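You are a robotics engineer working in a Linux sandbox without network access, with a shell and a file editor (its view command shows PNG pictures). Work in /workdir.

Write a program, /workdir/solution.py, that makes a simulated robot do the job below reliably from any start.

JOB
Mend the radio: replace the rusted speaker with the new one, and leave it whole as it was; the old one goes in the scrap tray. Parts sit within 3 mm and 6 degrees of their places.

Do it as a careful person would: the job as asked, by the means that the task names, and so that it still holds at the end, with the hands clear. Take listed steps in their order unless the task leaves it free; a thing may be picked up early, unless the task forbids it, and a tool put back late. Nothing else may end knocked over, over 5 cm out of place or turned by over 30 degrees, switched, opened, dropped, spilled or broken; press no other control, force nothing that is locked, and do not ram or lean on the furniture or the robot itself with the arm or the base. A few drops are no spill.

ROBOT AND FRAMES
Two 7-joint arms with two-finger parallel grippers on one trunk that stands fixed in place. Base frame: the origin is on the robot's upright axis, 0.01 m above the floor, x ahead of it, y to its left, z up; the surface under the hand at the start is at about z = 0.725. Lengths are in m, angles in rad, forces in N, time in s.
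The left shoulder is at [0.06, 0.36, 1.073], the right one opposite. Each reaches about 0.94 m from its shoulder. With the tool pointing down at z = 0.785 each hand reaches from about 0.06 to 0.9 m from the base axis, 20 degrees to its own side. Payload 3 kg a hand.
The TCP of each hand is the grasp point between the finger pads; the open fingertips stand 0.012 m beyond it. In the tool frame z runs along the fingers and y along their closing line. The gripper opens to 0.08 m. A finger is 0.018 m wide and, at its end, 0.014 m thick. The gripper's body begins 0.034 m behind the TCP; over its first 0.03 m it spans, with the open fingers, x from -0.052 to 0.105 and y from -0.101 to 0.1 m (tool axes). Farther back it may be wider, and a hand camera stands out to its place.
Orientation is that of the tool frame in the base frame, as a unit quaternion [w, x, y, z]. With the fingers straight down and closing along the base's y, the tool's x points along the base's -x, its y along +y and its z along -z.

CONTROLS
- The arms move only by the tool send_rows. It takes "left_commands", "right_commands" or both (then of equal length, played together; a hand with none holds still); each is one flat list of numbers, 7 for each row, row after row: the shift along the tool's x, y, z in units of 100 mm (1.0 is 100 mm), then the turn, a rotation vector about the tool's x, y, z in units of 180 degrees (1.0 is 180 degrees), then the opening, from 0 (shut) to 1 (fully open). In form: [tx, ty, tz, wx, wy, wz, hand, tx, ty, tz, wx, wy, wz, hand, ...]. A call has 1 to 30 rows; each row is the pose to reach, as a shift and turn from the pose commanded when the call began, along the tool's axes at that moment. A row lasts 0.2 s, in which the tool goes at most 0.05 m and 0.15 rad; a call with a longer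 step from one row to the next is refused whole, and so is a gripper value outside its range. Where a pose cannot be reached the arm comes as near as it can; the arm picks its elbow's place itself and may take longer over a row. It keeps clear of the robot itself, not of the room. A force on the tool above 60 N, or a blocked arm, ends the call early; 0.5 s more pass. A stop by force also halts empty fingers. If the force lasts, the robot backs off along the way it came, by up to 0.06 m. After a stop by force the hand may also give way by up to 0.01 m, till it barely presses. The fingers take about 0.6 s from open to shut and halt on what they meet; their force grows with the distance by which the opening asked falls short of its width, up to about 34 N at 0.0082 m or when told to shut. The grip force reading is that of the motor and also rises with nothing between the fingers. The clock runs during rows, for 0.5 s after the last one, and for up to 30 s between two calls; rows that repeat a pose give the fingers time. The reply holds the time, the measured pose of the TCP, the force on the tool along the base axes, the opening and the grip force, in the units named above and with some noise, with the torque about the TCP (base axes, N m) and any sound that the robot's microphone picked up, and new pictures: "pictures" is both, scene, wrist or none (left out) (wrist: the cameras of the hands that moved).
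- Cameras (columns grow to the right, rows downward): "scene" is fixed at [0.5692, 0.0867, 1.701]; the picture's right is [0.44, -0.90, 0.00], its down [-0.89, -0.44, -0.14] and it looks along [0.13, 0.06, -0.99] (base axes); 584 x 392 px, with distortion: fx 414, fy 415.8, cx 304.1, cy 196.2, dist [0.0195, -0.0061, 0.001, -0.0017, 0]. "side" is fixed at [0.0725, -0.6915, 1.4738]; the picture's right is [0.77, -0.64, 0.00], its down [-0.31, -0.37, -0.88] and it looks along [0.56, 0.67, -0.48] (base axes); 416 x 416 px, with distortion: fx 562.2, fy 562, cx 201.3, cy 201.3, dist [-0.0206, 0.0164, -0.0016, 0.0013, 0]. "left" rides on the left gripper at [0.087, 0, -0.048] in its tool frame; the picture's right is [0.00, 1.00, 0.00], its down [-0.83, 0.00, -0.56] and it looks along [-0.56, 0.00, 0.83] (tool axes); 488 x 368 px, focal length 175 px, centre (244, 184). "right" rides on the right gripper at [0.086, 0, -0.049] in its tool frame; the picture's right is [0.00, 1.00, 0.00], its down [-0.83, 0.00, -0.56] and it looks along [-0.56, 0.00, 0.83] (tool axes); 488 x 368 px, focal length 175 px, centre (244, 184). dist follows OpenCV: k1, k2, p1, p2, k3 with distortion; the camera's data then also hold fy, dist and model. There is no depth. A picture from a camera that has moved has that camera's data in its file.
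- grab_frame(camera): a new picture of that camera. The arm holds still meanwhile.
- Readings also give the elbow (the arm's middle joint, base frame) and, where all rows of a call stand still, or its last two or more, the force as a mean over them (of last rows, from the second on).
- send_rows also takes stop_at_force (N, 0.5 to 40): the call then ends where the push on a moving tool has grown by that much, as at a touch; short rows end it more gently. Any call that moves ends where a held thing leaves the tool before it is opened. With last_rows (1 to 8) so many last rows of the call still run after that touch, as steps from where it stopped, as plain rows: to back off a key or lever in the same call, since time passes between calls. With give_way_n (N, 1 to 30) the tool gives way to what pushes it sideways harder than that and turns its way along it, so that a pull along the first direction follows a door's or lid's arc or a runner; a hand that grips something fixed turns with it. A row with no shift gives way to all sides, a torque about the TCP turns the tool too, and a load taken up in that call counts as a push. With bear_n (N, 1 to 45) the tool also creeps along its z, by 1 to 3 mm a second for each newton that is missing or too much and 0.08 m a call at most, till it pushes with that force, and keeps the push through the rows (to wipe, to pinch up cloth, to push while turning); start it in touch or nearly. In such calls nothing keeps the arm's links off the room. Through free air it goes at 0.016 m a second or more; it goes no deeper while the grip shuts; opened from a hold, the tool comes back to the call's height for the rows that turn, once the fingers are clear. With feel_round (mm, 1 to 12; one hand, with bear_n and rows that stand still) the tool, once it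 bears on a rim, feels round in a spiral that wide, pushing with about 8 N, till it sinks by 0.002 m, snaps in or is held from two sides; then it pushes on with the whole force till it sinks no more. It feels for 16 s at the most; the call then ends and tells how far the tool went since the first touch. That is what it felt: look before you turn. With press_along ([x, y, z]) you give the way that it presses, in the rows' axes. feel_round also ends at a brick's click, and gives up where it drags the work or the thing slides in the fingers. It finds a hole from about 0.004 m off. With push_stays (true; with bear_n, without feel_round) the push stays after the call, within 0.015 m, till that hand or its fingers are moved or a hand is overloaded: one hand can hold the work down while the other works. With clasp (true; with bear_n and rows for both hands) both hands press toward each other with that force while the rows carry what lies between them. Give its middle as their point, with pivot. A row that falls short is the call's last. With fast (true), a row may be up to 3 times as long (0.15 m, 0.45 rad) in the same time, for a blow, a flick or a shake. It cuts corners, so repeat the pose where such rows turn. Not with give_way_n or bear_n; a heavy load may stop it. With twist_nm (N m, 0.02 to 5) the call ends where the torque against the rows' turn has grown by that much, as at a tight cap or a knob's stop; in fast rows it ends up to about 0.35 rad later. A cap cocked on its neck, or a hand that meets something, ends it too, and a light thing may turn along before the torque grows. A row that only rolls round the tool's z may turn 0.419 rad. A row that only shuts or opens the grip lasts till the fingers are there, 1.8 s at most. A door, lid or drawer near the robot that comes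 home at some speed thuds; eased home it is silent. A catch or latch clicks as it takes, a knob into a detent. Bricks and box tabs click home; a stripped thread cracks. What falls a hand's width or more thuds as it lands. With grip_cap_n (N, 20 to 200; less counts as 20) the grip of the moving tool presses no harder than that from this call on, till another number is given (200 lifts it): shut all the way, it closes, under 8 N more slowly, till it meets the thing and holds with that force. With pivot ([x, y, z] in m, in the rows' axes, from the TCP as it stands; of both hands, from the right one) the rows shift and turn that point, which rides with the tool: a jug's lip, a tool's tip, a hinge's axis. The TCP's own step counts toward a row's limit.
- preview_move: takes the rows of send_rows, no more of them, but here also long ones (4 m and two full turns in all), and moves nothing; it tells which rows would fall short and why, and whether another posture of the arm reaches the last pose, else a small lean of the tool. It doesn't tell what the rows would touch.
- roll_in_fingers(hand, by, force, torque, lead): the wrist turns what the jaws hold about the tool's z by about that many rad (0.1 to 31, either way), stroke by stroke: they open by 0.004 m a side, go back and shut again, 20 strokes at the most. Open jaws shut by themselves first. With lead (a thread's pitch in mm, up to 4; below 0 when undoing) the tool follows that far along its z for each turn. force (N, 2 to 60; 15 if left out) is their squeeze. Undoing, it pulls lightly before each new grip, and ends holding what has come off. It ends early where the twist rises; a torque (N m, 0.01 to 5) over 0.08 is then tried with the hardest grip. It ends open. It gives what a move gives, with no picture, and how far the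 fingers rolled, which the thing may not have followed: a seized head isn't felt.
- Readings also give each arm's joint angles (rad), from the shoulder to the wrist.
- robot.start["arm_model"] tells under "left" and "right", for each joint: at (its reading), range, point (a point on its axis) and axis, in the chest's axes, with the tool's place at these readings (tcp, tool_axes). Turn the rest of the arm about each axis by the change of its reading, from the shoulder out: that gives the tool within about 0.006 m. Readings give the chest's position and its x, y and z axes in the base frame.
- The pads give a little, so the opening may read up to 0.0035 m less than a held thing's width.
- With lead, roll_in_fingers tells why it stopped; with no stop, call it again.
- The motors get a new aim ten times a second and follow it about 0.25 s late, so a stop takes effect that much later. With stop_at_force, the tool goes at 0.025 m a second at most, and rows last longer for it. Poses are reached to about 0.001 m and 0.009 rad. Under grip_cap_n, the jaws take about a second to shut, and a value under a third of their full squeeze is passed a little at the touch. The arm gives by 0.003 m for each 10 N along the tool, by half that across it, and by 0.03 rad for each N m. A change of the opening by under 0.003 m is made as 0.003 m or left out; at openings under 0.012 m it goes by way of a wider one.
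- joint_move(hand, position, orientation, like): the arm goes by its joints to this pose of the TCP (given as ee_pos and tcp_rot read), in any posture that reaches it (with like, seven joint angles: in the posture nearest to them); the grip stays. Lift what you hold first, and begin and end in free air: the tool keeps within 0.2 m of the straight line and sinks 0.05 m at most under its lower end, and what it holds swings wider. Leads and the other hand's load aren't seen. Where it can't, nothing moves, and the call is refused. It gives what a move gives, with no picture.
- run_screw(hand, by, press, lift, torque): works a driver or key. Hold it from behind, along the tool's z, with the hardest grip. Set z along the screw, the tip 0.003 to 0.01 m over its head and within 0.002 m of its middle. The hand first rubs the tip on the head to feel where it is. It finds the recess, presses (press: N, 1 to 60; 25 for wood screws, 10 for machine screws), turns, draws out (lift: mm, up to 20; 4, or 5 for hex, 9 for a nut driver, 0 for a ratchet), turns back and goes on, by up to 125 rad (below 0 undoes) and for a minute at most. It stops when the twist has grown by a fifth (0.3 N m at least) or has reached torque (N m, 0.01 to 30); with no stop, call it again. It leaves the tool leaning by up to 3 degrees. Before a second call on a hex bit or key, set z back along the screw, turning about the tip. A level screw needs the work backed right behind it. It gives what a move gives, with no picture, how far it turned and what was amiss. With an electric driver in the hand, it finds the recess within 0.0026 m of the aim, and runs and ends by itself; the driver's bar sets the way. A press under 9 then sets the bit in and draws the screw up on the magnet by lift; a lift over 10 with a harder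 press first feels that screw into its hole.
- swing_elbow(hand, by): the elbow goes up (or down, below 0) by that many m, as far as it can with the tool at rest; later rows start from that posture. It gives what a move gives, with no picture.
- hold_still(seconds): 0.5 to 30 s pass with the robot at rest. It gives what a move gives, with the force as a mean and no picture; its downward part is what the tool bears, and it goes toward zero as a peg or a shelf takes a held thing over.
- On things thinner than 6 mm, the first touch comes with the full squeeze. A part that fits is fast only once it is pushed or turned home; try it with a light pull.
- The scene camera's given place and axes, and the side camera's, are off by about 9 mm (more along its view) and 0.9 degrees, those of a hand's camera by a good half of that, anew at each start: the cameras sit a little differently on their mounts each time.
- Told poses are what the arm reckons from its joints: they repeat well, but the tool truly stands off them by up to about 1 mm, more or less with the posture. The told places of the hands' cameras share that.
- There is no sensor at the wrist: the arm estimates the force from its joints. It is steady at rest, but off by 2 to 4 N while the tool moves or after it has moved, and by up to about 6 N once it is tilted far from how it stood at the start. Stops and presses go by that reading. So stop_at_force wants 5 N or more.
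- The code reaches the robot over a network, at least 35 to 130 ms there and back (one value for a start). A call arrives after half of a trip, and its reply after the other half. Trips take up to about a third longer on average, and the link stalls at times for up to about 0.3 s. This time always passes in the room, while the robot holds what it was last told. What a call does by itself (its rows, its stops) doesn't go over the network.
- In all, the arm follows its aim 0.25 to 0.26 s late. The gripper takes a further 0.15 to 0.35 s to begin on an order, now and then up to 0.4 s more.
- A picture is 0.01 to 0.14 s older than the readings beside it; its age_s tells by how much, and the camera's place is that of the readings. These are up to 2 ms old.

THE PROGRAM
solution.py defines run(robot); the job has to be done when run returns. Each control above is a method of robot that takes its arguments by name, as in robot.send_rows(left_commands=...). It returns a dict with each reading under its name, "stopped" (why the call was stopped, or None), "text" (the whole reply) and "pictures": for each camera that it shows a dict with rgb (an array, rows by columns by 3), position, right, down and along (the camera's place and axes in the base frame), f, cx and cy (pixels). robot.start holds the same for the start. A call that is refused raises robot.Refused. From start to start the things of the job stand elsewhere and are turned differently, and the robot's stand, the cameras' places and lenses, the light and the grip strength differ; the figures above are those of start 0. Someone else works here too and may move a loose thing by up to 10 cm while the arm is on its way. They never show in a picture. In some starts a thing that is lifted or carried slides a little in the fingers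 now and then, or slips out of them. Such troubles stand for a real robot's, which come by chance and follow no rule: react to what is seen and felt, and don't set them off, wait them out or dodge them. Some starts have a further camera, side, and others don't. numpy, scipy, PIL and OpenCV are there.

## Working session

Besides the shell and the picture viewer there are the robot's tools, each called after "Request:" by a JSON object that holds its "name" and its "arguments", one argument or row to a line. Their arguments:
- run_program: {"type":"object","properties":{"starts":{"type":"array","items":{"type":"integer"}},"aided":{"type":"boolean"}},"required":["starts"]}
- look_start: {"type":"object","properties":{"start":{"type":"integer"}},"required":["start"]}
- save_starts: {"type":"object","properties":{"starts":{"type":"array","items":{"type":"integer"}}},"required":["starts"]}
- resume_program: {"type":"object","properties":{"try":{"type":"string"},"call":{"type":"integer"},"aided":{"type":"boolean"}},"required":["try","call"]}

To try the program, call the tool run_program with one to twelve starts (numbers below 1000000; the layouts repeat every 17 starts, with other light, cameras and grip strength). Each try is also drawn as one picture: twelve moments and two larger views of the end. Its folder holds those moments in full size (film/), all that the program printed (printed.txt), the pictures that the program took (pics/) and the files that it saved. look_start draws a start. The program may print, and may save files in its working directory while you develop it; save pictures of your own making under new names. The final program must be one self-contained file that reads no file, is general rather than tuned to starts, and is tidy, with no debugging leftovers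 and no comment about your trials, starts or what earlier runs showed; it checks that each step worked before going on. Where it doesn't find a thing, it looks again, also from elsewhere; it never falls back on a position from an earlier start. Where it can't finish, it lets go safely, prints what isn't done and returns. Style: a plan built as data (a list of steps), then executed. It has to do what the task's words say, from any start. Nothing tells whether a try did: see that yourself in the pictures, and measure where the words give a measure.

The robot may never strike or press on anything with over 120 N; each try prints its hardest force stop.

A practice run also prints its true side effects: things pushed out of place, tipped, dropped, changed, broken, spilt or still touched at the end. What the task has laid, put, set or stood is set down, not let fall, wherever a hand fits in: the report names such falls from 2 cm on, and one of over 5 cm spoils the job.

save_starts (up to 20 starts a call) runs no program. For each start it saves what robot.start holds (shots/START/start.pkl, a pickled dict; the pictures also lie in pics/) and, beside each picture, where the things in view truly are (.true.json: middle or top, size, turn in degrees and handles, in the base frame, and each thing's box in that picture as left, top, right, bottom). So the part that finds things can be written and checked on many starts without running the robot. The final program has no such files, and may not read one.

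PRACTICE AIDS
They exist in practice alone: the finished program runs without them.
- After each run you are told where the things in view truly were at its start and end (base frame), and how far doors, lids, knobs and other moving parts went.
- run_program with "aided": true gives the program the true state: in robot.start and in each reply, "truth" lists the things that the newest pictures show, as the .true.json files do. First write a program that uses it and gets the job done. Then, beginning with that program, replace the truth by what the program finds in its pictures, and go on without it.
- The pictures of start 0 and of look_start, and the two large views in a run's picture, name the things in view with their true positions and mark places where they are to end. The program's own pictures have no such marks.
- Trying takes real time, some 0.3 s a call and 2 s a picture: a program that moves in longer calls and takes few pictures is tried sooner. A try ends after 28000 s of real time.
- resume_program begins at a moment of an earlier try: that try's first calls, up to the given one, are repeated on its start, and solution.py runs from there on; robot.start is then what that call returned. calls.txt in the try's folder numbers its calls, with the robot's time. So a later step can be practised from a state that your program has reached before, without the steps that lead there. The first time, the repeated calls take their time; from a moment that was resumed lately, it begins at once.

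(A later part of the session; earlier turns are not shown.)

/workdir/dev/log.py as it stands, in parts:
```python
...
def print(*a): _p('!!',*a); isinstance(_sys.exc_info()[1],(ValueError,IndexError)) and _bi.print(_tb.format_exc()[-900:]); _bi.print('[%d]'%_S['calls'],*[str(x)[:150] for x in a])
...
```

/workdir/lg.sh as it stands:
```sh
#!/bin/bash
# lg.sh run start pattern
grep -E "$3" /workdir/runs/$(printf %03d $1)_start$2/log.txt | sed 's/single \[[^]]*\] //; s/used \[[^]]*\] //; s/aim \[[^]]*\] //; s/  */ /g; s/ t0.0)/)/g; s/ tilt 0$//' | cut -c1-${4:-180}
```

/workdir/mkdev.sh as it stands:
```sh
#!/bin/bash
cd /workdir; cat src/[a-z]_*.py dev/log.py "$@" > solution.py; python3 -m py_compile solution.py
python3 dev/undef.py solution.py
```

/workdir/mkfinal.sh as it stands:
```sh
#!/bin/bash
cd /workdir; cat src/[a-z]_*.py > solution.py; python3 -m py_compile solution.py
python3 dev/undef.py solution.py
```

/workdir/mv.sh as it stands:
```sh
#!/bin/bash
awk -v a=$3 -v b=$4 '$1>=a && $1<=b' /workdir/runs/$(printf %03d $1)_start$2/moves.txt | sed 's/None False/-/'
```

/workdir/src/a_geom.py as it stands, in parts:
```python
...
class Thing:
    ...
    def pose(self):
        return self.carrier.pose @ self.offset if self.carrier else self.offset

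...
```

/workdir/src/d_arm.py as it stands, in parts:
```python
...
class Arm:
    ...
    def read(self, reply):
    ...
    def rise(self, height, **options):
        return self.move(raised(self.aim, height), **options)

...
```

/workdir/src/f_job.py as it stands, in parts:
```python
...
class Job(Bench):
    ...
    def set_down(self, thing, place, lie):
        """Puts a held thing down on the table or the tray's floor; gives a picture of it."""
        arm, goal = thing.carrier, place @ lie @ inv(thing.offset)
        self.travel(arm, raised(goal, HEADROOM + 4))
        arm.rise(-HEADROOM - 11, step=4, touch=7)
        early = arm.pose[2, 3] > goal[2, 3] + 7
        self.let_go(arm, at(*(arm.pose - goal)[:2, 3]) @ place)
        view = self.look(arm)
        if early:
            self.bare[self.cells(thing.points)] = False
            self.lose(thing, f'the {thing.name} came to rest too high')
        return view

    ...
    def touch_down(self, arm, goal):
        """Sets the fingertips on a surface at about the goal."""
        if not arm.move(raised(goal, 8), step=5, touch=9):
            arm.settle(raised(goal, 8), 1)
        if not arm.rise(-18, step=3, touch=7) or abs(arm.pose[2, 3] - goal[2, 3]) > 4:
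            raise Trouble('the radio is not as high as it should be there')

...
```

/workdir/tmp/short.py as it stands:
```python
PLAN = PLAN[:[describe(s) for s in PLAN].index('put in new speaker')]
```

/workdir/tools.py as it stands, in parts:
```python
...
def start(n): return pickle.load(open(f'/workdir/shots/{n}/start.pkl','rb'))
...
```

Request:
{"name": "resume_program", "arguments": {
  "try": "094_start3014",
  "call": 212
}}

```text
start 3014: the program ran to its end; ended at 359 s after 1 calls; force stops 1, the hardest at 60 N; side effects: mend case was pushed out of place; mend retainer is still touched; picture: runs/095_start3014/film.png
truly, at the start (base frame, m): new speaker middle [0.68, -0.02, 0.74], turned -125.0 degrees; radio chassis middle [0.784, 0.223, 0.783], turned -92.0 degrees; flat battery pack middle [0.783, 0.198, 0.785], turned -92.0 degrees; belt clip middle [0.785, 0.258, 0.799], turned -92.0 degrees; scrap tray top [0.693, 0.447, 0.737], turned -92.0 degrees; log book middle [0.588, -0.259, 0.742], turned -88.0 degrees; scrap tray middle [0.693, 0.447, 0.744], turned -92.0 degrees
truly, at the end (base frame, m): new speaker middle [0.68, -0.02, 0.74], turned -125.0 degrees; speaker retainer middle [0.588, 0.297, 0.738], turned -92.0 degrees; circuit board middle [0.692, 0.6, 0.738], turned -93.0 degrees; shield can middle [0.58, 0.088, 0.739], turned -93.0 degrees; radio chassis middle [0.604, 0.593, 0.743], turned -92.0 degrees; flat battery pack middle [0.597, -0.015, 0.742], turned -92.0 degrees; belt clip middle [0.572, 0.193, 0.739], turned -93.0 degrees; rusted speaker middle [0.66, 0.099, 0.743], turned -92.0 degrees; scrap tray top [0.693, 0.447, 0.737], turned -92.0 degrees; radio housing middle [0.662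, 0.183, 0.763], turned -92.0 degrees; scrap tray middle [0.693, 0.447, 0.744], turned -92.0 degrees; yellow t-shirt middle [0.771, -0.396, 0.738], its own corners (two of the hem, then the upper outer ends) [[0.994, -0.127, 0.735], [0.973, -0.624, 0.735], [0.631, -0.758, 0.736], [0.932, -0.106, 0.736]], the middle of its top edge [0.901, -0.489, 0.739], 61% lying open; log book middle [0.588, -0.259, 0.742], turned -88.0 degrees; torch middle [0.772, -0.748, 0.777], turned -92.0 degrees; earpiece case middle [0.852, -0.741, 0.745], turned -92.0 degrees; radio service leaflet middle [0.975, 0.146, 0.861], turned -81.0 degrees
time: 358.4
left_ee_pos: [0.5881, 0.2962, 0.7489]
left_tcp_rot: [0.0, 0.017, 1.0, 0.0]
left_wrist_force: [0.4, 1.5, 0.2]
left_ft_torque: [-0.24, 0.02, 0.03]
left_grip_width: 0.029
left_gripper_force: 64.4
left_joint angles: [-0.195, 0.606, 0.262, 2.218, -0.424, 0.365, 0.386]
left_elbow: [0.3051, 0.386, 1.2879]
left joints allow a turn about the tool's z of: [4.538, -2.793]
stops so far: 1, the hardest at 60 N
stopped in row 6 (left hand): the force on the tool passed its limit at 60 N (the readings are from after the stop); the commanded pose is now the measured one
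```

```bash
cd /workdir; cp bak/final_d.py solution.py; md5sum solution.py; ls runs/095_start3014/pics
```

```text
fb4e66746c2c0fb173e2d9cf26e9e0b6  solution.py
249_left.json
249_left.png
```

```bash
cd /workdir; sed -i 's/arm.rise(-HEADROOM - 11, step=4, touch=7)/arm.rise(-HEADROOM - 11, step=3, touch=7)/' src/f_job.py; ./mkfinal.sh; diff solution.py bak/final_d.py; cp solution.py bak/final_e.py; cp -r src bak/17; md5sum solution.py
```

```text
1659c1659
<         arm.rise(-HEADROOM - 11, step=3, touch=7)
---
>         arm.rise(-HEADROOM - 11, step=4, touch=7)
fab54b9cbefb9aeae9efb304e72452e3  solution.py
```

Request:
{"name": "run_program", "arguments": {
  "starts": [3017,3018,3019,3020,3021,3022]
}}

```text
start 3017: the program ran to its end; ended at 756 s after 456 calls; force stops 0; side effects: none; picture: runs/096_start3017/film.png
truly, at the start (base frame, m): new speaker middle [0.626, -0.054, 0.75], turned -77.0 degrees; radio chassis middle [0.792, 0.16, 0.793], turned -97.0 degrees; flat battery pack middle [0.79, 0.135, 0.794], turned -97.0 degrees; belt clip middle [0.797, 0.195, 0.809], turned -97.0 degrees; scrap tray top [0.718, 0.39, 0.747], turned -97.0 degrees; log book middle [0.562, -0.307, 0.752], turned -93.0 degrees; scrap tray middle [0.718, 0.39, 0.754], turned -97.0 degrees
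truly, at the end (base frame, m): new speaker middle [0.789, 0.13, 0.761], turned -76.0 degrees; radio chassis middle [0.793, 0.16, 0.793], turned -97.0 degrees; flat battery pack middle [0.79, 0.135, 0.794], turned -97.0 degrees; belt clip middle [0.797, 0.195, 0.809], turned -97.0 degrees; rusted speaker middle [0.717, 0.388, 0.754], turned -90.0 degrees; scrap tray top [0.719, 0.39, 0.747], turned -97.0 degrees; yellow t-shirt middle [0.736, -0.457, 0.748], its own corners (two of the hem, then the upper outer ends) [[0.978, -0.204, 0.745], [0.92, -0.699, 0.745], [0.57, -0.807, 0.746], [0.917, -0.178, 0.746]], the middle of its top edge [0.859, -0.559, 0.749], 61% lying open; scrap tray middle [0.719, 0.39, 0.754], turned -97.0 degrees; log book middle [0.562, -0.307, 0.752], turned -93.0 degrees; radio housing middle [0.798, 0.212, 0.781], turned -97.0 degrees
radio to holder: the load slipped in the left hand
The radio is mended.

start 3018: the program ran to its end; ended at 711 s after 439 calls; force stops 0; side effects: none; picture: runs/096_start3018/film.png
truly, at the start (base frame, m): new speaker middle [0.715, -0.094, 0.747], turned -84.0 degrees; radio chassis middle [0.816, 0.146, 0.79], turned -98.0 degrees; flat battery pack middle [0.813, 0.122, 0.791], turned -98.0 degrees; belt clip middle [0.821, 0.18, 0.806], turned -98.0 degrees; scrap tray top [0.746, 0.377, 0.745], turned -98.0 degrees; log book middle [0.578, -0.317, 0.75], turned -94.0 degrees; yellow t-shirt middle [0.749, -0.47, 0.746], its own corners (two of the hem, then the upper outer ends) [[0.995, -0.221, 0.743], [0.929, -0.715, 0.743], [0.577, -0.817, 0.744], [0.934, -0.194, 0.744]], the middle of its top edge [0.87, -0.574, 0.747], 61% lying open; scrap tray middle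 [0.746, 0.377, 0.753], turned -98.0 degrees
truly, at the end (base frame, m): new speaker middle [0.812, 0.116, 0.758], turned -83.0 degrees; radio chassis middle [0.817, 0.145, 0.79], turned -98.0 degrees; flat battery pack middle [0.813, 0.121, 0.791], turned -98.0 degrees; belt clip middle [0.821, 0.18, 0.806], turned -98.0 degrees; rusted speaker middle [0.746, 0.373, 0.752], turned -90.0 degrees; scrap tray top [0.746, 0.377, 0.745], turned -98.0 degrees; yellow t-shirt middle [0.749, -0.47, 0.746], its own corners (two of the hem, then the upper outer ends) [[0.995, -0.221, 0.743], [0.929, -0.715, 0.743], [0.577, -0.817, 0.744], [0.934, -0.194, 0.744]], the middle of its top edge [0.87, -0.574, 0.747], 61% lying open; scrap tray middle [0.746, 0.377, 0.753], turned -98.0 degrees; log book middle [0.578, -0.317, 0.75], turned -94.0 degrees; torch middle [0.717, -0.82, 0.791], turned -98.0 degrees; radio housing middle [0.822, 0.197, 0.778], turned -98.0 degrees; earpiece case middle [0.798, -0.82, 0.753], turned -98.0 degrees
The radio is mended.

start 3019: the program ran to its end; ended at 735 s after 448 calls; force stops 0; side effects: none; picture: runs/096_start3019/film.png
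truly, at the start (base frame, m): new speaker middle [0.637, 0.04, 0.731], turned -89.0 degrees; radio chassis middle [0.79, 0.221, 0.772], turned -93.0 degrees; flat battery pack middle [0.789, 0.198, 0.774], turned -93.0 degrees; belt clip middle [0.792, 0.254, 0.788], turned -93.0 degrees; scrap tray top [0.701, 0.446, 0.729], turned -93.0 degrees; log book middle [0.592, -0.26, 0.735], turned -89.0 degrees; scrap tray middle [0.701, 0.446, 0.737], turned -93.0 degrees; radio housing middle [0.791, 0.271, 0.761], turned -93.0 degrees; yellow t-shirt middle [0.775, -0.398, 0.73], its own corners (two of the hem, then the upper outer ends) [[0.999, -0.13, 0.727], [0.975, -0.627, 0.727], [0.633, -0.759, 0.728], [0.936, -0.108, 0.728]], the middle of its top edge [0.904, -0.492, 0.731], 61% lying open
truly, at the end (base frame, m): new speaker middle [0.788, 0.193, 0.742], turned -93.0 degrees; radio chassis middle [0.79, 0.221, 0.772], turned -93.0 degrees; flat battery pack middle [0.789, 0.198, 0.774], turned -93.0 degrees; belt clip middle [0.792, 0.254, 0.788], turned -93.0 degrees; rusted speaker middle [0.702, 0.444, 0.736], turned -90.0 degrees; scrap tray top [0.701, 0.446, 0.729], turned -93.0 degrees; scrap tray middle [0.701, 0.446, 0.737], turned -93.0 degrees; yellow t-shirt middle [0.775, -0.398, 0.73], its own corners (two of the hem, then the upper outer ends) [[0.999, -0.13, 0.727], [0.975, -0.627, 0.727], [0.633, -0.759, 0.728], [0.936, -0.108, 0.728]], the middle of its top edge [0.904, -0.492, 0.731], 61% lying open; log book middle [0.592, -0.26, 0.735], turned -89.0 degrees; radio housing middle [0.791, 0.271, 0.761], turned -93.0 degrees; torch middle [0.773, -0.749, 0.774], turned -93.0 degrees; earpiece case middle [0.854, -0.743, 0.737],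 turned -93.0 degrees
The radio is mended.

start 3020: the program ran to its end; ended at 842 s after 523 calls; force stops 0; side effects: none; picture: runs/096_start3020/film.png
truly, at the start (base frame, m): new speaker middle [0.766, 0.021, 0.747], turned -94.0 degrees; radio chassis middle [0.788, 0.271, 0.789], turned -88.0 degrees; flat battery pack middle [0.789, 0.247, 0.791], turned -88.0 degrees; belt clip middle [0.787, 0.306, 0.806], turned -88.0 degrees; scrap tray top [0.681, 0.488, 0.744], turned -88.0 degrees; scrap tray middle [0.681, 0.488, 0.751], turned -88.0 degrees; log book middle [0.629, -0.224, 0.75], turned -84.0 degrees
truly, at the end (base frame, m): new speaker middle [0.79, 0.241, 0.758], turned -89.0 degrees; radio chassis middle [0.788, 0.271, 0.789], turned -88.0 degrees; flat battery pack middle [0.789, 0.246, 0.791], turned -88.0 degrees; belt clip middle [0.787, 0.306, 0.806], turned -88.0 degrees; rusted speaker middle [0.679, 0.487, 0.751], turned -90.0 degrees; scrap tray top [0.682, 0.488, 0.744], turned -88.0 degrees; scrap tray middle [0.682, 0.488, 0.751], turned -88.0 degrees; radio housing middle [0.785, 0.324, 0.777], turned -88.0 degrees; yellow t-shirt middle [0.823, -0.347, 0.745], its own corners (two of the hem, then the upper outer ends) [[1.025, -0.061, 0.742], [1.041, -0.559, 0.742], [0.711, -0.718, 0.744], [0.961, -0.045, 0.743]], the middle of its top edge [0.96, -0.43, 0.746], 61% lying open; log book middle [0.629, -0.224, 0.75], turned -84.0 degrees; torch middle [0.85, -0.697, 0.79], turned -88.0 degrees; earpiece case middle [0.93, -0.685, 0.751], turned -88.0 degrees
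put in ring: the ring clings to a finger
put in ring: the ring clings to a finger
put in chassis: the load slipped in the left hand
The radio is mended.

start 3021: the program ran to its end; ended at 773 s after 462 calls; force stops 0; side effects: none; picture: runs/096_start3021/film.png
truly, at the start (base frame, m): new speaker middle [0.651, 0.037, 0.742], turned -125.0 degrees; radio chassis middle [0.79, 0.207, 0.787], turned -92.0 degrees; flat battery pack middle [0.789, 0.181, 0.789], turned -92.0 degrees; belt clip middle [0.791, 0.245, 0.805], turned -92.0 degrees; scrap tray top [0.698, 0.431, 0.739], turned -92.0 degrees; log book middle [0.599, -0.277, 0.744], turned -88.0 degrees; scrap tray middle [0.698, 0.431, 0.746], turned -92.0 degrees
truly, at the end (base frame, m): new speaker middle [0.79, 0.175, 0.754], turned -122.0 degrees; radio chassis middle [0.791, 0.208, 0.788], turned -92.0 degrees; flat battery pack middle [0.79, 0.182, 0.789], turned -92.0 degrees; belt clip middle [0.792, 0.245, 0.805], turned -91.0 degrees; rusted speaker middle [0.694, 0.431, 0.746], turned -90.0 degrees; scrap tray top [0.698, 0.431, 0.739], turned -92.0 degrees; scrap tray middle [0.698, 0.431, 0.746], turned -92.0 degrees; yellow t-shirt middle [0.784, -0.412, 0.74], its own corners (two of the hem, then the upper outer ends) [[1.004, -0.14, 0.737], [0.988, -0.638, 0.737], [0.648, -0.775, 0.738], [0.941, -0.12, 0.738]], the middle of its top edge [0.915, -0.504, 0.741], 61% lying open; log book middle [0.599, -0.277, 0.744], turned -88.0 degrees; radio housing middle [0.791, 0.264, 0.775], turned -92.0 degrees; torch middle [0.788, -0.763, 0.784], turned -92.0 degrees; earpiece case middle [0.868, -0.756, 0.747], turned -92.0 degrees
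put in board: the load slipped in the left hand
The radio is mended.

start 3022: the program ran to its end; ended at 715 s after 434 calls; force stops 0; side effects: none; picture: runs/096_start3022/film.png
truly, at the start (base frame, m): new speaker middle [0.861, -0.05, 0.738], turned -109.0 degrees; radio chassis middle [0.822, 0.173, 0.782], turned -96.0 degrees; flat battery pack middle [0.819, 0.147, 0.784], turned -96.0 degrees; belt clip middle [0.826, 0.209, 0.8], turned -96.0 degrees; scrap tray top [0.746, 0.402, 0.735], turned -96.0 degrees; log book middle [0.595, -0.296, 0.74], turned -92.0 degrees; scrap tray middle [0.746, 0.402, 0.742], turned -96.0 degrees; radio housing middle [0.827, 0.228, 0.77], turned -96.0 degrees
truly, at the end (base frame, m): new speaker middle [0.82, 0.142, 0.749], turned -107.0 degrees; radio chassis middle [0.823, 0.173, 0.782], turned -96.0 degrees; flat battery pack middle [0.82, 0.147, 0.784], turned -96.0 degrees; belt clip middle [0.826, 0.21, 0.8], turned -96.0 degrees; rusted speaker middle [0.745, 0.399, 0.742], turned -89.0 degrees; scrap tray top [0.747, 0.402, 0.735], turned -96.0 degrees; scrap tray middle [0.747, 0.402, 0.742], turned -96.0 degrees; yellow t-shirt middle [0.77, -0.444, 0.735], its own corners (two of the hem, then the upper outer ends) [[1.01, -0.19, 0.732], [0.956, -0.685, 0.732], [0.606, -0.796, 0.734], [0.948, -0.165, 0.734]], the middle of its top edge [0.893, -0.546, 0.737], 61% lying open; log book middle [0.595, -0.296, 0.74], turned -92.0 degrees; radio housing middle [0.827, 0.228, 0.77], turned -96.0 degrees; earpiece case middle [0.827, -0.794, 0.743], turned -96.0 degrees
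The radio is mended.
```

Request:
{"name": "run_program", "arguments": {
  "starts": [3023,3024,3025,3026,3027,3028]
}}

```text
start 3023: the program ran to its end; ended at 747 s after 447 calls; force stops 0; side effects: none; picture: runs/097_start3023/film.png
truly, at the start (base frame, m): new speaker middle [0.641, 0.07, 0.75], turned -82.0 degrees; radio chassis middle [0.786, 0.219, 0.795], turned -92.0 degrees; flat battery pack middle [0.785, 0.193, 0.797], turned -92.0 degrees; belt clip middle [0.788, 0.256, 0.813], turned -92.0 degrees; scrap tray top [0.695, 0.443, 0.747], turned -92.0 degrees; log book middle [0.593, -0.264, 0.752], turned -88.0 degrees; scrap tray middle [0.695, 0.443, 0.755], turned -92.0 degrees
truly, at the end (base frame, m): new speaker middle [0.786, 0.186, 0.762], turned -82.0 degrees; radio chassis middle [0.786, 0.218, 0.795], turned -92.0 degrees; flat battery pack middle [0.785, 0.192, 0.797], turned -92.0 degrees; belt clip middle [0.788, 0.256, 0.813], turned -92.0 degrees; rusted speaker middle [0.695, 0.44, 0.754], turned -90.0 degrees; scrap tray top [0.695, 0.443, 0.747], turned -92.0 degrees; scrap tray middle [0.695, 0.443, 0.755], turned -92.0 degrees; yellow t-shirt middle [0.777, -0.4, 0.748], its own corners (two of the hem, then the upper outer ends) [[0.999, -0.13, 0.745], [0.979, -0.627, 0.745], [0.639, -0.762, 0.746], [0.936, -0.109, 0.746]], the middle of its top edge [0.907, -0.493, 0.749], 61% lying open; log book middle [0.593, -0.264, 0.752], turned -88.0 degrees; radio housing middle [0.787, 0.274, 0.783], turned -92.0 degrees; torch middle [0.779, -0.752, 0.786], turned -92.0 degrees; earpiece case middle [0.859, -0.745, 0.755], turned -92.0 degrees
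The radio is mended.

start 3024: the program ran to its end; ended at 558 s after 273 calls; force stops 0; side effects: mend case was pushed out of place; picture: runs/097_start3024/film.png
truly, at the start (base frame, m): new speaker middle [0.735, -0.079, 0.741], turned -118.0 degrees; radio chassis middle [0.815, 0.149, 0.781], turned -96.0 degrees; flat battery pack middle [0.813, 0.126, 0.783], turned -96.0 degrees; belt clip middle [0.819, 0.182, 0.797], turned -96.0 degrees; scrap tray top [0.739, 0.378, 0.738], turned -96.0 degrees; scrap tray middle [0.739, 0.378, 0.745], turned -96.0 degrees; log book middle [0.589, -0.32, 0.743], turned -92.0 degrees; radio housing middle [0.819, 0.199, 0.77], turned -96.0 degrees
truly, at the end (base frame, m): new speaker middle [0.597, -0.128, 0.741], turned -118.0 degrees; radio chassis middle [0.692, 0.085, 0.773], turned -97.0 degrees; flat battery pack middle [0.69, 0.062, 0.775], turned -97.0 degrees; belt clip middle [0.621, 0.182, 0.74], turned -97.0 degrees; scrap tray top [0.739, 0.378, 0.738], turned -96.0 degrees; yellow t-shirt middle [0.764, -0.468, 0.739], its own corners (two of the hem, then the upper outer ends) [[1.003, -0.213, 0.736], [0.95, -0.708, 0.736], [0.601, -0.82, 0.737], [0.942, -0.188, 0.737]], the middle of its top edge [0.887, -0.569, 0.74], 61% lying open; scrap tray middle [0.739, 0.378, 0.745], turned -96.0 degrees; log book middle [0.589, -0.32, 0.743], turned -92.0 degrees; radio housing middle [0.697, 0.135, 0.762], turned -97.0 degrees
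take out battery: the radio is not as high as it should be there
take out battery: the radio is not as high as it should be there
take out battery: the radio is not as high as it should be there
take out battery: the radio is not as high as it should be there
take out battery: the radio is not as high as it should be there
take out battery: the radio is not as high as it should be there
take out battery: the radio is not as high as it should be there
take out battery: the radio is not as high as it should be there
take out battery: the radio is not as high as it should be there
take out battery: the radio is not as high as it should be there
Not done: take out battery, take out chassis, take out can, take out board, take out ring, scrap old speaker, put in new speaker, put in ring, put in board, put in can, put in chassis, put in battery, put in clip, radio to holder, clear hands

start 3025: the program ran to its end; ended at 700 s after 427 calls; force stops 0; side effects: none; picture: runs/097_start3025/film.png
truly, at the start (base frame, m): new speaker middle [0.709, 0.021, 0.74], turned -65.0 degrees; radio chassis middle [0.774, 0.254, 0.784], turned -89.0 degrees; flat battery pack middle [0.774, 0.228, 0.786], turned -89.0 degrees; belt clip middle [0.774, 0.29, 0.801], turned -89.0 degrees; scrap tray top [0.671, 0.472, 0.737], turned -89.0 degrees; log book middle [0.605, -0.238, 0.741], turned -85.0 degrees; scrap tray middle [0.671, 0.472, 0.745], turned -89.0 degrees; radio housing middle [0.772, 0.308, 0.772], turned -89.0 degrees
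truly, at the end (base frame, m): new speaker middle [0.775, 0.222, 0.751], turned -63.0 degrees; radio chassis middle [0.774, 0.254, 0.784], turned -89.0 degrees; flat battery pack middle [0.775, 0.229, 0.786], turned -89.0 degrees; belt clip middle [0.774, 0.291, 0.801], turned -89.0 degrees; rusted speaker middle [0.671, 0.469, 0.744], turned -90.0 degrees; scrap tray top [0.671, 0.472, 0.737], turned -89.0 degrees; scrap tray middle [0.671, 0.472, 0.745], turned -89.0 degrees; radio housing middle [0.772, 0.309, 0.772], turned -89.0 degrees; yellow t-shirt middle [0.796, -0.365, 0.738], its own corners (two of the hem, then the upper outer ends) [[1.004, -0.084, 0.735], [1.01, -0.581, 0.735], [0.677, -0.734, 0.736], [0.94, -0.066, 0.736]], the middle of its top edge [0.931, -0.451, 0.739], 61% lying open; log book middle [0.605, -0.238, 0.741], turned -85.0 degrees; torch middle [0.816, -0.716, 0.78], turned -89.0 degrees; earpiece case middle [0.896, -0.705, 0.744], turned -89.0 degrees
The radio is mended.

start 3026: the program ran to its end; ended at 725 s after 451 calls; force stops 0; side effects: none; picture: runs/097_start3026/film.png
truly, at the start (base frame, m): new speaker middle [0.674, 0.047, 0.732], turned -121.0 degrees; radio chassis middle [0.806, 0.1, 0.772], turned -100.0 degrees; flat battery pack middle [0.802, 0.077, 0.774], turned -100.0 degrees; belt clip middle [0.813, 0.133, 0.787], turned -100.0 degrees; scrap tray top [0.748, 0.334, 0.729], turned -100.0 degrees; scrap tray middle [0.748, 0.334, 0.736], turned -100.0 degrees; log book middle [0.546, -0.35, 0.734], turned -96.0 degrees; radio housing middle [0.814, 0.149, 0.761], turned -100.0 degrees
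truly, at the end (base frame, m): new speaker middle [0.802, 0.073, 0.742], turned -125.0 degrees; radio chassis middle [0.807, 0.1, 0.772], turned -100.0 degrees; flat battery pack middle [0.803, 0.078, 0.774], turned -100.0 degrees; belt clip middle [0.813, 0.133, 0.787], turned -100.0 degrees; rusted speaker middle [0.747, 0.332, 0.735], turned -90.0 degrees; scrap tray top [0.748, 0.334, 0.729], turned -100.0 degrees; yellow t-shirt middle [0.709, -0.511, 0.73], its own corners (two of the hem, then the upper outer ends) [[0.967, -0.276, 0.727], [0.876, -0.765, 0.727], [0.52, -0.85, 0.728], [0.908, -0.246, 0.728]], the middle of its top edge [0.824, -0.622, 0.731], 61% lying open; log book middle [0.546, -0.35, 0.734], turned -96.0 degrees; scrap tray middle [0.748, 0.334, 0.736], turned -100.0 degrees; torch middle [0.66, -0.859, 0.769], turned -100.0 degrees; radio housing middle [0.815, 0.15, 0.761], turned -100.0 degrees
The radio is mended.

start 3027: the program ran to its end; ended at 813 s after 508 calls; force stops 0; side effects: none; picture: runs/097_start3027/film.png
truly, at the start (base frame, m): new speaker middle [0.667, 0.008, 0.735], turned -93.0 degrees; radio chassis middle [0.81, 0.152, 0.775], turned -96.0 degrees; flat battery pack middle [0.808, 0.129, 0.776], turned -96.0 degrees; belt clip middle [0.813, 0.184, 0.79], turned -96.0 degrees; scrap tray top [0.732, 0.38, 0.733], turned -96.0 degrees; log book middle [0.587, -0.319, 0.738], turned -92.0 degrees; scrap tray middle [0.732, 0.38, 0.741], turned -96.0 degrees
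truly, at the end (base frame, m): new speaker middle [0.808, 0.123, 0.745], turned -64.0 degrees; radio chassis middle [0.811, 0.152, 0.775], turned -96.0 degrees; flat battery pack middle [0.808, 0.129, 0.776], turned -96.0 degrees; belt clip middle [0.814, 0.184, 0.79], turned -96.0 degrees; rusted speaker middle [0.731, 0.377, 0.739], turned -90.0 degrees; scrap tray top [0.733, 0.38, 0.733], turned -96.0 degrees; scrap tray middle [0.733, 0.38, 0.741], turned -96.0 degrees; yellow t-shirt middle [0.763, -0.466, 0.734], its own corners (two of the hem, then the upper outer ends) [[1.001, -0.209, 0.731], [0.951, -0.705, 0.731], [0.603, -0.819, 0.732], [0.94, -0.185, 0.732]], the middle of its top edge [0.888, -0.566, 0.735], 61% lying open; log book middle [0.587, -0.319, 0.738], turned -92.0 degrees; radio housing middle [0.814, 0.2, 0.764], turned -96.0 degrees
make handy new speaker: the load slipped in the left hand
put in ring: the ring clings to a finger
put in ring: the ring clings to a finger
The radio is mended.

start 3028: the program ran to its end; ended at 737 s after 434 calls; force stops 0; side effects: none; picture: runs/097_start3028/film.png
truly, at the start (base frame, m): new speaker middle [0.824, -0.044, 0.743], turned -110.0 degrees; radio chassis middle [0.807, 0.122, 0.784], turned -99.0 degrees; flat battery pack middle [0.803, 0.098, 0.786], turned -99.0 degrees; belt clip middle [0.812, 0.156, 0.8], turned -99.0 degrees; scrap tray top [0.742, 0.355, 0.74], turned -99.0 degrees; scrap tray middle [0.742, 0.355, 0.747], turned -99.0 degrees; log book middle [0.558, -0.335, 0.745], turned -95.0 degrees; radio housing middle [0.814, 0.173, 0.773], turned -99.0 degrees
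truly, at the end (base frame, m): new speaker middle [0.802, 0.093, 0.753], turned -110.0 degrees; radio chassis middle [0.807, 0.121, 0.784], turned -99.0 degrees; flat battery pack middle [0.803, 0.098, 0.786], turned -99.0 degrees; belt clip middle [0.813, 0.155, 0.8], turned -99.0 degrees; rusted speaker middle [0.742, 0.353, 0.747], turned -90.0 degrees; scrap tray top [0.742, 0.355, 0.74], turned -99.0 degrees; yellow t-shirt middle [0.725, -0.492, 0.741], its own corners (two of the hem, then the upper outer ends) [[0.977, -0.249, 0.738], [0.899, -0.741, 0.738], [0.545, -0.835, 0.739], [0.917, -0.221, 0.739]], the middle of its top edge [0.843, -0.599, 0.742], 61% lying open; log book middle [0.558, -0.335, 0.745], turned -95.0 degrees; scrap tray middle [0.742, 0.355, 0.747], turned -99.0 degrees; radio housing middle [0.814, 0.172, 0.773], turned -99.0 degrees
The radio is mended.
```

```bash
cd /workdir; cat dev/ends.py | head -30; ls runs/096_start3020/pics | grep png | tail -36 | cut -c1-3 | xargs
```

```text
import sys, glob, cv2, numpy as np
ims=[]
for d in sorted(sum((glob.glob(f'/workdir/runs/{r}_*') for r in sys.argv[1:]),[])):
    im=cv2.imread(sorted(glob.glob(d+'/film/*.png'))[-1])
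    im=cv2.resize(im[30:300,90:500],None,fx=0.95,fy=0.95,interpolation=cv2.INTER_AREA)
    cv2.putText(im,d.split('start')[-1],(4,16),0,0.55,(0,255,255),1)
    ims.append(im)
while len(ims)%4: ims.append(ims[0]*0)
cv2.imwrite('/workdir/tmp/ends.png',np.vstack([np.hstack(ims[i:i+4]) for i in range(0,len(ims),4)]))
373 376 382 391 393 396 403 417 419 422 428 439 441 445 457 459 461 463 465 468 475 485 492 494 497 502 511 522 524 527 532 543 553 556 561 575
```

```bash
cd /workdir; sed -n 92,125p runs/097_start3024/calls.txt | awk '{print $1":"$2 ($4=="grab_frame"?"P":"")}' | xargs; grep -h "touch_down left dz" runs/0[6-9]*/log.txt | awk '$1<175 {printf "%.0f\n",$NF}' | sort -n | uniq -c | xargs; for s in 2001 908431 230 215 273 287; do echo $s $(./lg.sh 82 $s 'touch_down left') $(./lg.sh 86 $s 'touch_down left'); done; echo "PLAN = PLAN[:[describe(s) for s in PLAN].index('take out chassis')]
attempt.__defaults__=(2,)" > tmp/short.py; sed -n '/^_attempt/,+6p' dev/log.py | cut -c1-120
```

```text
92:155.8 93:157.2 94:159.0 95:163.6 96:165.0 97:167.7 98:169.9 99:171.3 100:173.2 101:174.6 102:176.2 103:176.3P 104:180.6 105:180.7P 106:184.7 107:187.2 108:192.2 109:194.2 110:196.3 111:199.3 112:200.3 113:201.4 114:203.2 115:204.8 116:206.6 117:210.2 118:214.7 119:214.8P 120:218.9 121:221.1 122:225.2 123:227.2 124:229.4 125:232.4
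1 -2 61 -1 15 -0 4 0 2 1 2 2
2001 103 touch_down left dz -0.8 106 touch_down left dz -0.8
908431 106 touch_down left dz -0.9 113 touch_down left dz -0.8
230 106 touch_down left dz -0.7 110 touch_down left dz -0.8
215 111 touch_down left dz 0.2 111 touch_down left dz 0.3
273 103 touch_down left dz -1.1 104 touch_down left dz -1.0
287 111 touch_down left dz -0.9 106 touch_down left dz -0.5
_attempt=attempt
def attempt(job,step,*a,**k):
    _S['job']=job; _p('== STEP',describe(step),'t=%.0f'%_S['t'],'real %.0f'%(_tm.time()-_S['t0']),'cpu %.0f'%_tm.process
    _pk.dump(_state(job),open('s%03d.pkl'%_S['calls'],'wb'))
    return _attempt(job,step,*a,**k)
_run=run
def run(robot):
```

```bash
cd /workdir; cat > solution.py <<'EOF'
def run(robot):
    print('\n'.join(l for l in robot.start['text'].split('\n') if not any(k in l for k in ('elbow','chest','allow','gripper_force'))))
    robot.grab_frame(camera='left'); robot.grab_frame(camera='right')
EOF
```

```text
(no output)
```

Request:
{"name": "resume_program", "arguments": {
  "try": "097_start3024",
  "call": 110
}}

```text
start 3024: the program ran to its end; ended at 197 s after 2 calls; force stops 0; side effects: mend case was pushed out of place; mend chassis is still touched; picture: runs/098_start3024/film.png
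truly, at the start (base frame, m): new speaker middle [0.735, -0.079, 0.741], turned -118.0 degrees; radio chassis middle [0.815, 0.149, 0.781], turned -96.0 degrees; flat battery pack middle [0.813, 0.126, 0.783], turned -96.0 degrees; belt clip middle [0.819, 0.182, 0.797], turned -96.0 degrees; scrap tray top [0.739, 0.378, 0.738], turned -96.0 degrees; scrap tray middle [0.739, 0.378, 0.745], turned -96.0 degrees; log book middle [0.589, -0.32, 0.743], turned -92.0 degrees; radio housing middle [0.819, 0.199, 0.77], turned -96.0 degrees
truly, at the end (base frame, m): new speaker middle [0.597, -0.128, 0.741], turned -118.0 degrees; radio chassis middle [0.692, 0.086, 0.773], turned -97.0 degrees; flat battery pack middle [0.689, 0.063, 0.775], turned -97.0 degrees; belt clip middle [0.621, 0.182, 0.74], turned -97.0 degrees; scrap tray top [0.739, 0.378, 0.738], turned -96.0 degrees; radio housing middle [0.697, 0.136, 0.762], turned -97.0 degrees; scrap tray middle [0.739, 0.378, 0.745], turned -96.0 degrees; radio service leaflet middle [1.118, 0.246, 0.868], turned -86.0 degrees
time: 196.3
left_ee_pos: [0.6971, 0.1218, 0.7952]
left_tcp_rot: [0.225, 0.707, 0.619, -0.257]
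left_wrist_force: [-0.1, -1.3, 2.4]
left_ft_torque: [0.26, -0.1, 0.03]
left_grip_width: 0.0
left_joint angles: [-0.279, 0.927, 0.602, 1.693, 0.374, 0.663, -1.888]
right_ee_pos: [0.6935, 0.0948, 0.829]
right_tcp_rot: [0.263, -0.619, 0.703, 0.232]
right_wrist_force: [0.9, -0.8, -0.6]
right_ft_torque: [-0.17, 0.08, 0.03]
right_grip_width: 0.0699
right_joint angles: [0.286, 0.942, 0.379, 1.471, 0.707, 0.438, -1.592]
stopped in row 7 (left hand): the force on the tool changed by as much as was asked; the commanded pose now lies on the row's line, as far along as the tool got
```

```bash
cd /workdir; cp bak/final_e.py solution.py; ls runs/098_start3024/pics; ./mv.sh 86 287 102 106 | sed -E 's/ j .*//' | cut -c1-150
```

```text
137_left.json
137_left.png
138_right.json
138_right.png
102 left travel 16 - aim (696.7 123.7 839.2 y-95.8 t40.0) pose (697.3 123.7 839.4 y-95.7 t40.0) F -2 -2 0.3 w 79.9
103 left travel 4 - aim (696.5 123.6 839.1 y-95.8 t40.0) pose (696.5 123.4 839.1 y-95.7 t40.0) F -2 -1 0.4 w 0.0
104 right travel 17 - aim (693.8 96.9 826.8 y84.2 t41.0) pose (693.8 96.2 825.6 y84.1 t40.9) F 1 -0 0.4 w 69.8
105 left touch_down 7 9 False aim (696.4 123.6 807.0 y-95.8 t40.0) pose (696.2 123.5 806.9 y-95.7 t40.0) F -0 -2 0.0 w 0.0
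106 left rise 6 7 True aim (696.4 123.6 797.6 y-95.8 t40.0) pose (696.4 123.3 797.6 y-95.7 t40.0) F -1 -2 1.0 w 0.0
```

```bash
cd /workdir; sed -n '/def measure_lens/,/def spot/p' src/e_bench.py; ./mkdev.sh
```

```text
    def measure_lens(self, arm, picture):
        """Finds from the fingers in its picture how a camera sits, and what it shows as white."""
        lens = Lens(inv(arm.pose) @ told_pose(picture))
        view, edges = View(picture, lens), finger_outline(arm.width)
        frames = lattice((15, 1), (15, 1), (27, 1.5), None, None, None) @ inv(lens.mount)
        frame = frames[in_batches(lambda some: view.edge_score(some, edges), frames).argmax()]
        steps, (share,) = fit([(view, edges)], lambda steps: [motion(steps) @ frame],
                              (3, 3, 3, 0, 0.5, 0.5))
        if share < 0.6:
            raise Trouble(f'the {arm.side} fingers do not show in their camera')
        lens.error = inv(motion(steps) @ frame @ lens.mount)
        spots = [(9, side * (arm.width / 2 + y), z) for side in (1, -1) for y, z in FINGER_WHITE]
        columns, rows = np.round(view.project(carry(view.tool, np.array(spots)))).astype(int).T
        lens.white = np.median(picture['rgb'][rows, columns], 0)
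        arm.lens = lens

    def measure_table(self):
        """Finds the table's height by touching a bare place of it."""
        arm = self.left
        handy = LOOKOUTS.mean(0) - (80, 0)
        merit = np.minimum(self.room(self.bare), 80) - 0.1 * norm(self.AREA - handy, axis=2)
        x, y = self.AREA.reshape(-1, 2)[merit.argmax()]
        above = at(x, y, self.table + 45) @ pointing_down()
        arm.move(raised(above, 150), raised(above, 50), opening=0)
        if arm.move(above, step=5, touch=9) or not arm.rise(-60, step=4, touch=7):
            raise Trouble('the table is not where it seemed')
        self.table = arm.pose[2, 3] - fingertip_depth(0)
        arm.rise(150)

    def measure_radio(self, directions):
        """Fits the radio's pose and size, and the left camera's seat, to views from all round."""
        radio, lens, views = self.radio, self.left.lens, []
        for yaw, elevation in directions:
            middle = (radio.pose @ at(0, 10, 40))[:3, 3]
            view = self.look_at(self.left, middle, 150, yaw_of(radio.pose) + yaw, elevation)
            views.append(view)
        poses = radio.pose @ lattice((9, 1), (9, 1), None, None, None, (3, 1.5))
        trials = [Thing(radio.shape, radio.pose, radio.scale * k) for k in (0.94, 0.97, 1, 1.03, 1.06)]
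        merit = [sum(scores(view, trial, view.hands, poses) for view in views) for trial in trials]
        size, place = np.unravel_index(np.argmax(merit), np.shape(merit))
        radio.scale = trials[size].scale
        radio.put(poses[place])

        def to_cameras(steps):
            error = lens.error @ motion(steps[:6])
            frame = radio.pose @ motion(steps[6:12]) @ np.diag([radio.scale + steps[12]] * 3 + [1])
            return ([inv(view.told @ error) @ frame for view in views]
                    + [inv(lens.mount @ error)] * len(views))

        for _ in range(2):
            holder = self.things.get('holder') or Thing(HOLDER, radio.pose, radio.scale)
            radio.sightings = [(view, outline(radio, view.eye, [holder, *view.hands])) for view in views]
            fingers = [(view, finger_outline(view.width)) for view in views]
            steps, shares = fit(radio.sightings + fingers, to_cameras,
                                (2, 2, 2, 0.7, 0.7, 0.7, 3, 3, 0, 0, 0, 2, 0.03))
            lens.error = lens.error @ motion(steps[:6])
            radio.put(radio.pose @ motion(steps[6:12]))
            radio.scale += steps[12]
        if np.mean(shares[:len(views)]) < 0.45:
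            raise Trouble('the radio does not look as it should')
        return views

    # -- finding things

    def spot(self, thing, view, poses):
```

Request:
{"name": "run_program", "arguments": {
  "starts": [3024,3020,3027]
}}

```text
start 3024: the program ran to its end; ended at 559 s after 271 calls; force stops 0; side effects: mend case was pushed out of place; picture: runs/099_start3024/film.png
truly, at the start (base frame, m): new speaker middle [0.735, -0.079, 0.741], turned -118.0 degrees; radio chassis middle [0.815, 0.149, 0.781], turned -96.0 degrees; flat battery pack middle [0.813, 0.126, 0.783], turned -96.0 degrees; belt clip middle [0.819, 0.182, 0.797], turned -96.0 degrees; scrap tray top [0.739, 0.378, 0.738], turned -96.0 degrees; scrap tray middle [0.739, 0.378, 0.745], turned -96.0 degrees; log book middle [0.589, -0.32, 0.743], turned -92.0 degrees; radio housing middle [0.819, 0.199, 0.77], turned -96.0 degrees
truly, at the end (base frame, m): new speaker middle [0.597, -0.128, 0.741], turned -118.0 degrees; radio chassis middle [0.693, 0.085, 0.773], turned -97.0 degrees; flat battery pack middle [0.69, 0.062, 0.775], turned -97.0 degrees; belt clip middle [0.621, 0.182, 0.74], turned -97.0 degrees; scrap tray top [0.739, 0.378, 0.738], turned -96.0 degrees; yellow t-shirt middle [0.764, -0.468, 0.739], its own corners (two of the hem, then the upper outer ends) [[1.003, -0.213, 0.736], [0.95, -0.708, 0.736], [0.601, -0.82, 0.737], [0.942, -0.188, 0.737]], the middle of its top edge [0.887, -0.569, 0.74], 61% lying open; scrap tray middle [0.739, 0.378, 0.745], turned -96.0 degrees; log book middle [0.589, -0.32, 0.743], turned -92.0 degrees; radio housing middle [0.698, 0.135, 0.762], turned -97.0 degrees
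[108] take out battery: the radio is not as high as it should be there
[122] take out battery: the radio is not as high as it should be there
[136] take out battery: the radio is not as high as it should be there
[157] take out battery: the radio is not as high as it should be there
[171] take out battery: the radio is not as high as it should be there
[185] take out battery: the radio is not as high as it should be there
[206] take out battery: the radio is not as high as it should be there
[220] take out battery: the radio is not as high as it should be there
[234] take out battery: the radio is not as high as it should be there
[243] UNWIND left [-1.091, 0.344, 0.916] [-0.798, 0.258, 0.604]
[256] take out battery: the radio is not as high as it should be there
[271] UNWIND left [-1.122, 0.36, 0.949] [-0.792, 0.26, 0.599]
[271] Not done: take out battery, take out chassis, take out can, take out board, take out ring, scrap old speaker, put in new speaker, put in ring, put in 
calls 271 pics 45 sim 559 real 392

start 3020: the program ran to its end; ended at 715 s after 434 calls; force stops 0; side effects: none; picture: runs/099_start3020/film.png
truly, at the start (base frame, m): new speaker middle [0.766, 0.021, 0.747], turned -94.0 degrees; radio chassis middle [0.788, 0.271, 0.789], turned -88.0 degrees; flat battery pack middle [0.789, 0.247, 0.791], turned -88.0 degrees; belt clip middle [0.787, 0.306, 0.806], turned -88.0 degrees; scrap tray top [0.681, 0.488, 0.744], turned -88.0 degrees; scrap tray middle [0.681, 0.488, 0.751], turned -88.0 degrees; log book middle [0.629, -0.224, 0.75], turned -84.0 degrees
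truly, at the end (base frame, m): new speaker middle [0.789, 0.24, 0.758], turned -95.0 degrees; radio chassis middle [0.788, 0.27, 0.789], turned -88.0 degrees; flat battery pack middle [0.789, 0.246, 0.791], turned -88.0 degrees; belt clip middle [0.787, 0.306, 0.806], turned -88.0 degrees; rusted speaker middle [0.68, 0.487, 0.751], turned -90.0 degrees; scrap tray top [0.681, 0.488, 0.744], turned -88.0 degrees; scrap tray middle [0.681, 0.488, 0.751], turned -88.0 degrees; radio housing middle [0.785, 0.323, 0.777], turned -88.0 degrees; log book middle [0.629, -0.224, 0.75], turned -84.0 degrees; yellow t-shirt middle [0.823, -0.347, 0.745], its own corners (two of the hem, then the upper outer ends) [[1.025, -0.061, 0.742], [1.041, -0.559, 0.742], [0.711, -0.718, 0.744], [0.961, -0.045, 0.743]], the middle of its top edge [0.96, -0.43, 0.746], 61% lying open; torch middle [0.85, -0.697, 0.79], turned -88.0 degrees; earpiece case middle [0.93, -0.685, 0.751], turned -88.0 degrees
[434] The radio is mended.
calls 434 pics 78 sim 715 real 736

start 3027: the program ran to its end; ended at 687 s after 423 calls; force stops 0; side effects: none; picture: runs/099_start3027/film.png
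truly, at the start (base frame, m): new speaker middle [0.667, 0.008, 0.735], turned -93.0 degrees; radio chassis middle [0.81, 0.152, 0.775], turned -96.0 degrees; flat battery pack middle [0.808, 0.129, 0.776], turned -96.0 degrees; belt clip middle [0.813, 0.184, 0.79], turned -96.0 degrees; scrap tray top [0.732, 0.38, 0.733], turned -96.0 degrees; log book middle [0.587, -0.319, 0.738], turned -92.0 degrees; scrap tray middle [0.732, 0.38, 0.741], turned -96.0 degrees
truly, at the end (base frame, m): new speaker middle [0.808, 0.125, 0.745], turned -96.0 degrees; radio chassis middle [0.811, 0.152, 0.775], turned -96.0 degrees; flat battery pack middle [0.808, 0.129, 0.776], turned -96.0 degrees; belt clip middle [0.814, 0.184, 0.79], turned -96.0 degrees; rusted speaker middle [0.729, 0.379, 0.739], turned -90.0 degrees; scrap tray top [0.734, 0.38, 0.733], turned -96.0 degrees; scrap tray middle [0.734, 0.38, 0.741], turned -96.0 degrees; yellow t-shirt middle [0.763, -0.466, 0.734], its own corners (two of the hem, then the upper outer ends) [[1.001, -0.209, 0.731], [0.951, -0.705, 0.731], [0.603, -0.819, 0.732], [0.94, -0.185, 0.732]], the middle of its top edge [0.888, -0.566, 0.735], 61% lying open; log book middle [0.587, -0.319, 0.738], turned -92.0 degrees; radio housing middle [0.814, 0.2, 0.764], turned -96.0 degrees
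[423] The radio is mended.
calls 423 pics 78 sim 687 real 582
```

```bash
cd /workdir; cp bak/final_e.py solution.py; for r in "99 3024" "86 287"; do ./lg.sh $r 'table|measure_radio|scale|touch_down|grasp (radio|clip)' 150 | head -7; ./mv.sh $r 10 18 | grep -E "rise.*True" | sed -E 's/ j .*//' | cut -c1-130; done; ./mv.sh 99 3024 56 125 | grep -E "rise.*True" | sed -E 's/ j .*//' | cut -c1-130
```

```text
 55 grasp radio left (-12.5, 22, 64, -90, 6) dw -0.6 off [-0.05 0.48 0.1 ]
 78 touch_down right dz -0.2
 82 grasp clip left (46, 1, 26.2, -90, 40) dw -1.0 off [0.25 0.04 0.02]
16 left rise 15 7 True aim (656.1 240.1 746.8 y-0.0 t0.1) pose (655.5 239.8 746.8 y-0.1 t0.4) F -1 1 2.1 w 0.0
 55 grasp radio left (-12.5, 22, 64, -90, 6) dw -0.6 off [-0.14 -0.04 -0.61]
 78 touch_down right dz 0.6
 82 grasp clip left (46, 1, 26.2, -90, 40) dw -0.6 off [-0.11 0.12 0.05]
 106 touch_down left dz -0.5
16 left rise 16 7 True aim (656.1 239.9 746.2 y0.0 t0.0) pose (656.3 239.7 746.2 y0.1 t0.0) F -2 1 -0.6 w 0.0
58 left rise 8 7 True aim (690.5 76.5 770.1 y-97.3 t6.1) pose (690.9 75.8 770.1 y-97.4 t6.2) F 0 1 -0.8 w 59.7
78 right rise 7 7 True aim (697.1 131.8 785.7 y83.0 t26.1) pose (696.8 131.7 785.7 y82.9 t26.3) F -0 -1 0.0 w 54.0
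96 left rise 8 7 True aim (625.3 226.4 752.4 y-97.0 t37.1) pose (625.7 226.2 752.4 y-97.0 t37.6) F -1 -1 0.0 w 23.8
108 left rise 6 7 True aim (697.9 121.3 795.1 y-97.7 t40.0) pose (697.9 121.2 795.1 y-97.8 t39.9) F -2 -0 2.7 w 0.0
122 left rise 7 7 True aim (697.6 121.4 795.2 y-97.6 t40.0) pose (697.9 121.7 795.2 y-97.4 t40.1) F -1 0 2.1 w 0.0
```

```bash
cd /workdir; python3 - <<'EOF'
p='src/f_job.py'; s=open(p).read()
a="        if not arm.rise(-18, step=3, touch=7) or abs(arm.pose[2, 3] - goal[2, 3]) > 4:\n"
b="        if not arm.rise(-20, step=3, touch=7) or arm.pose[2, 3] > goal[2, 3] + 5:\n"
assert s.count(a)==1
open(p,'w').write(s.replace(a,b))
import glob,re,collections,numpy as np
D=collections.defaultdict(list)
for f in glob.glob('runs/0[6-9]*/log.txt'):
    step=''
    for l in open(f):
        m=re.search(r'STEP (.*) t=',l)
        if m: step=m[1]
        m=re.search(r'touch_down (\w+) dz (\S+)',l)
        if m: D['touch '+step].append(float(m[2])-1)
        m=re.search(r'lower_into (.*) (True|False) touch at \[([^]]*)\]',l)
        if m: D['lower %s %s'%(m[1],m[2][0])].append(float(m[3].split()[2]))
for k,v in sorted(D.items()): print(k,len(v),np.percentile(v,[0,50,97,100]).round(1))
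EOF
paste -d: <(grep grab runs/097_start3027/calls.txt | awk '{print $1}') <(ls runs/097_start3027/pics | grep png | grep -v ^000 | cut -c1-3) | tail -48 | head -30 | xargs
```

```text
lower battery F 1 [16.3 16.3 16.3 16.3]
lower battery T 43 [0.7 1.1 1.4 1.6]
lower board F 1 [3.3 3.3 3.3 3.3]
lower board T 43 [-0.5 -0.   0.4  0.5]
lower can F 3 [6.5 7.3 7.4 7.5]
lower can T 43 [-0.5 -0.2  0.1  0.2]
lower chassis F 10 [2.2 6.1 7.1 7.2]
lower chassis T 44 [0.5 1.  1.5 1.8]
lower clip F 2 [5.1 5.2 5.3 5.3]
lower clip T 43 [-0.1  1.3  2.   2.4]
lower new speaker F 1 [3.1 3.1 3.1 3.1]
lower new speaker T 45 [-0.3  0.1  0.4  0.8]
lower radio F 8 [ 2.6 17.1 25.9 25.9]
lower radio T 61 [-0.6  0.1  1.   1.3]
lower ring F 10 [7.9 8.9 9.5 9.5]
lower ring T 46 [-0.4  0.1  0.4  0.5]
touch put in battery 43 [-0.8  0.   0.4  0.8]
touch put in chassis 44 [-1.6 -0.2  0.3  0.5]
touch put in clip 36 [-1.   0.4  0.8  1. ]
touch take out battery 86 [-2.7 -1.7 -0.5  0.5]
touch take out chassis 66 [-3.6 -1.2 -0.2  0.3]
touch take out clip 83 [-3.3 -1.   0.   0.1]
249:288 252:291 257:296 266:306 268:308 271:311 276:316 283:324 298:340 300:342 303:345 308:350 314:356 329:372 331:374 334:378 339:383 348:392 350:394 354:398 360:405 367:412 369:414 372:418 378:424 387:433 389:435 392:439 397:444 406:453
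```

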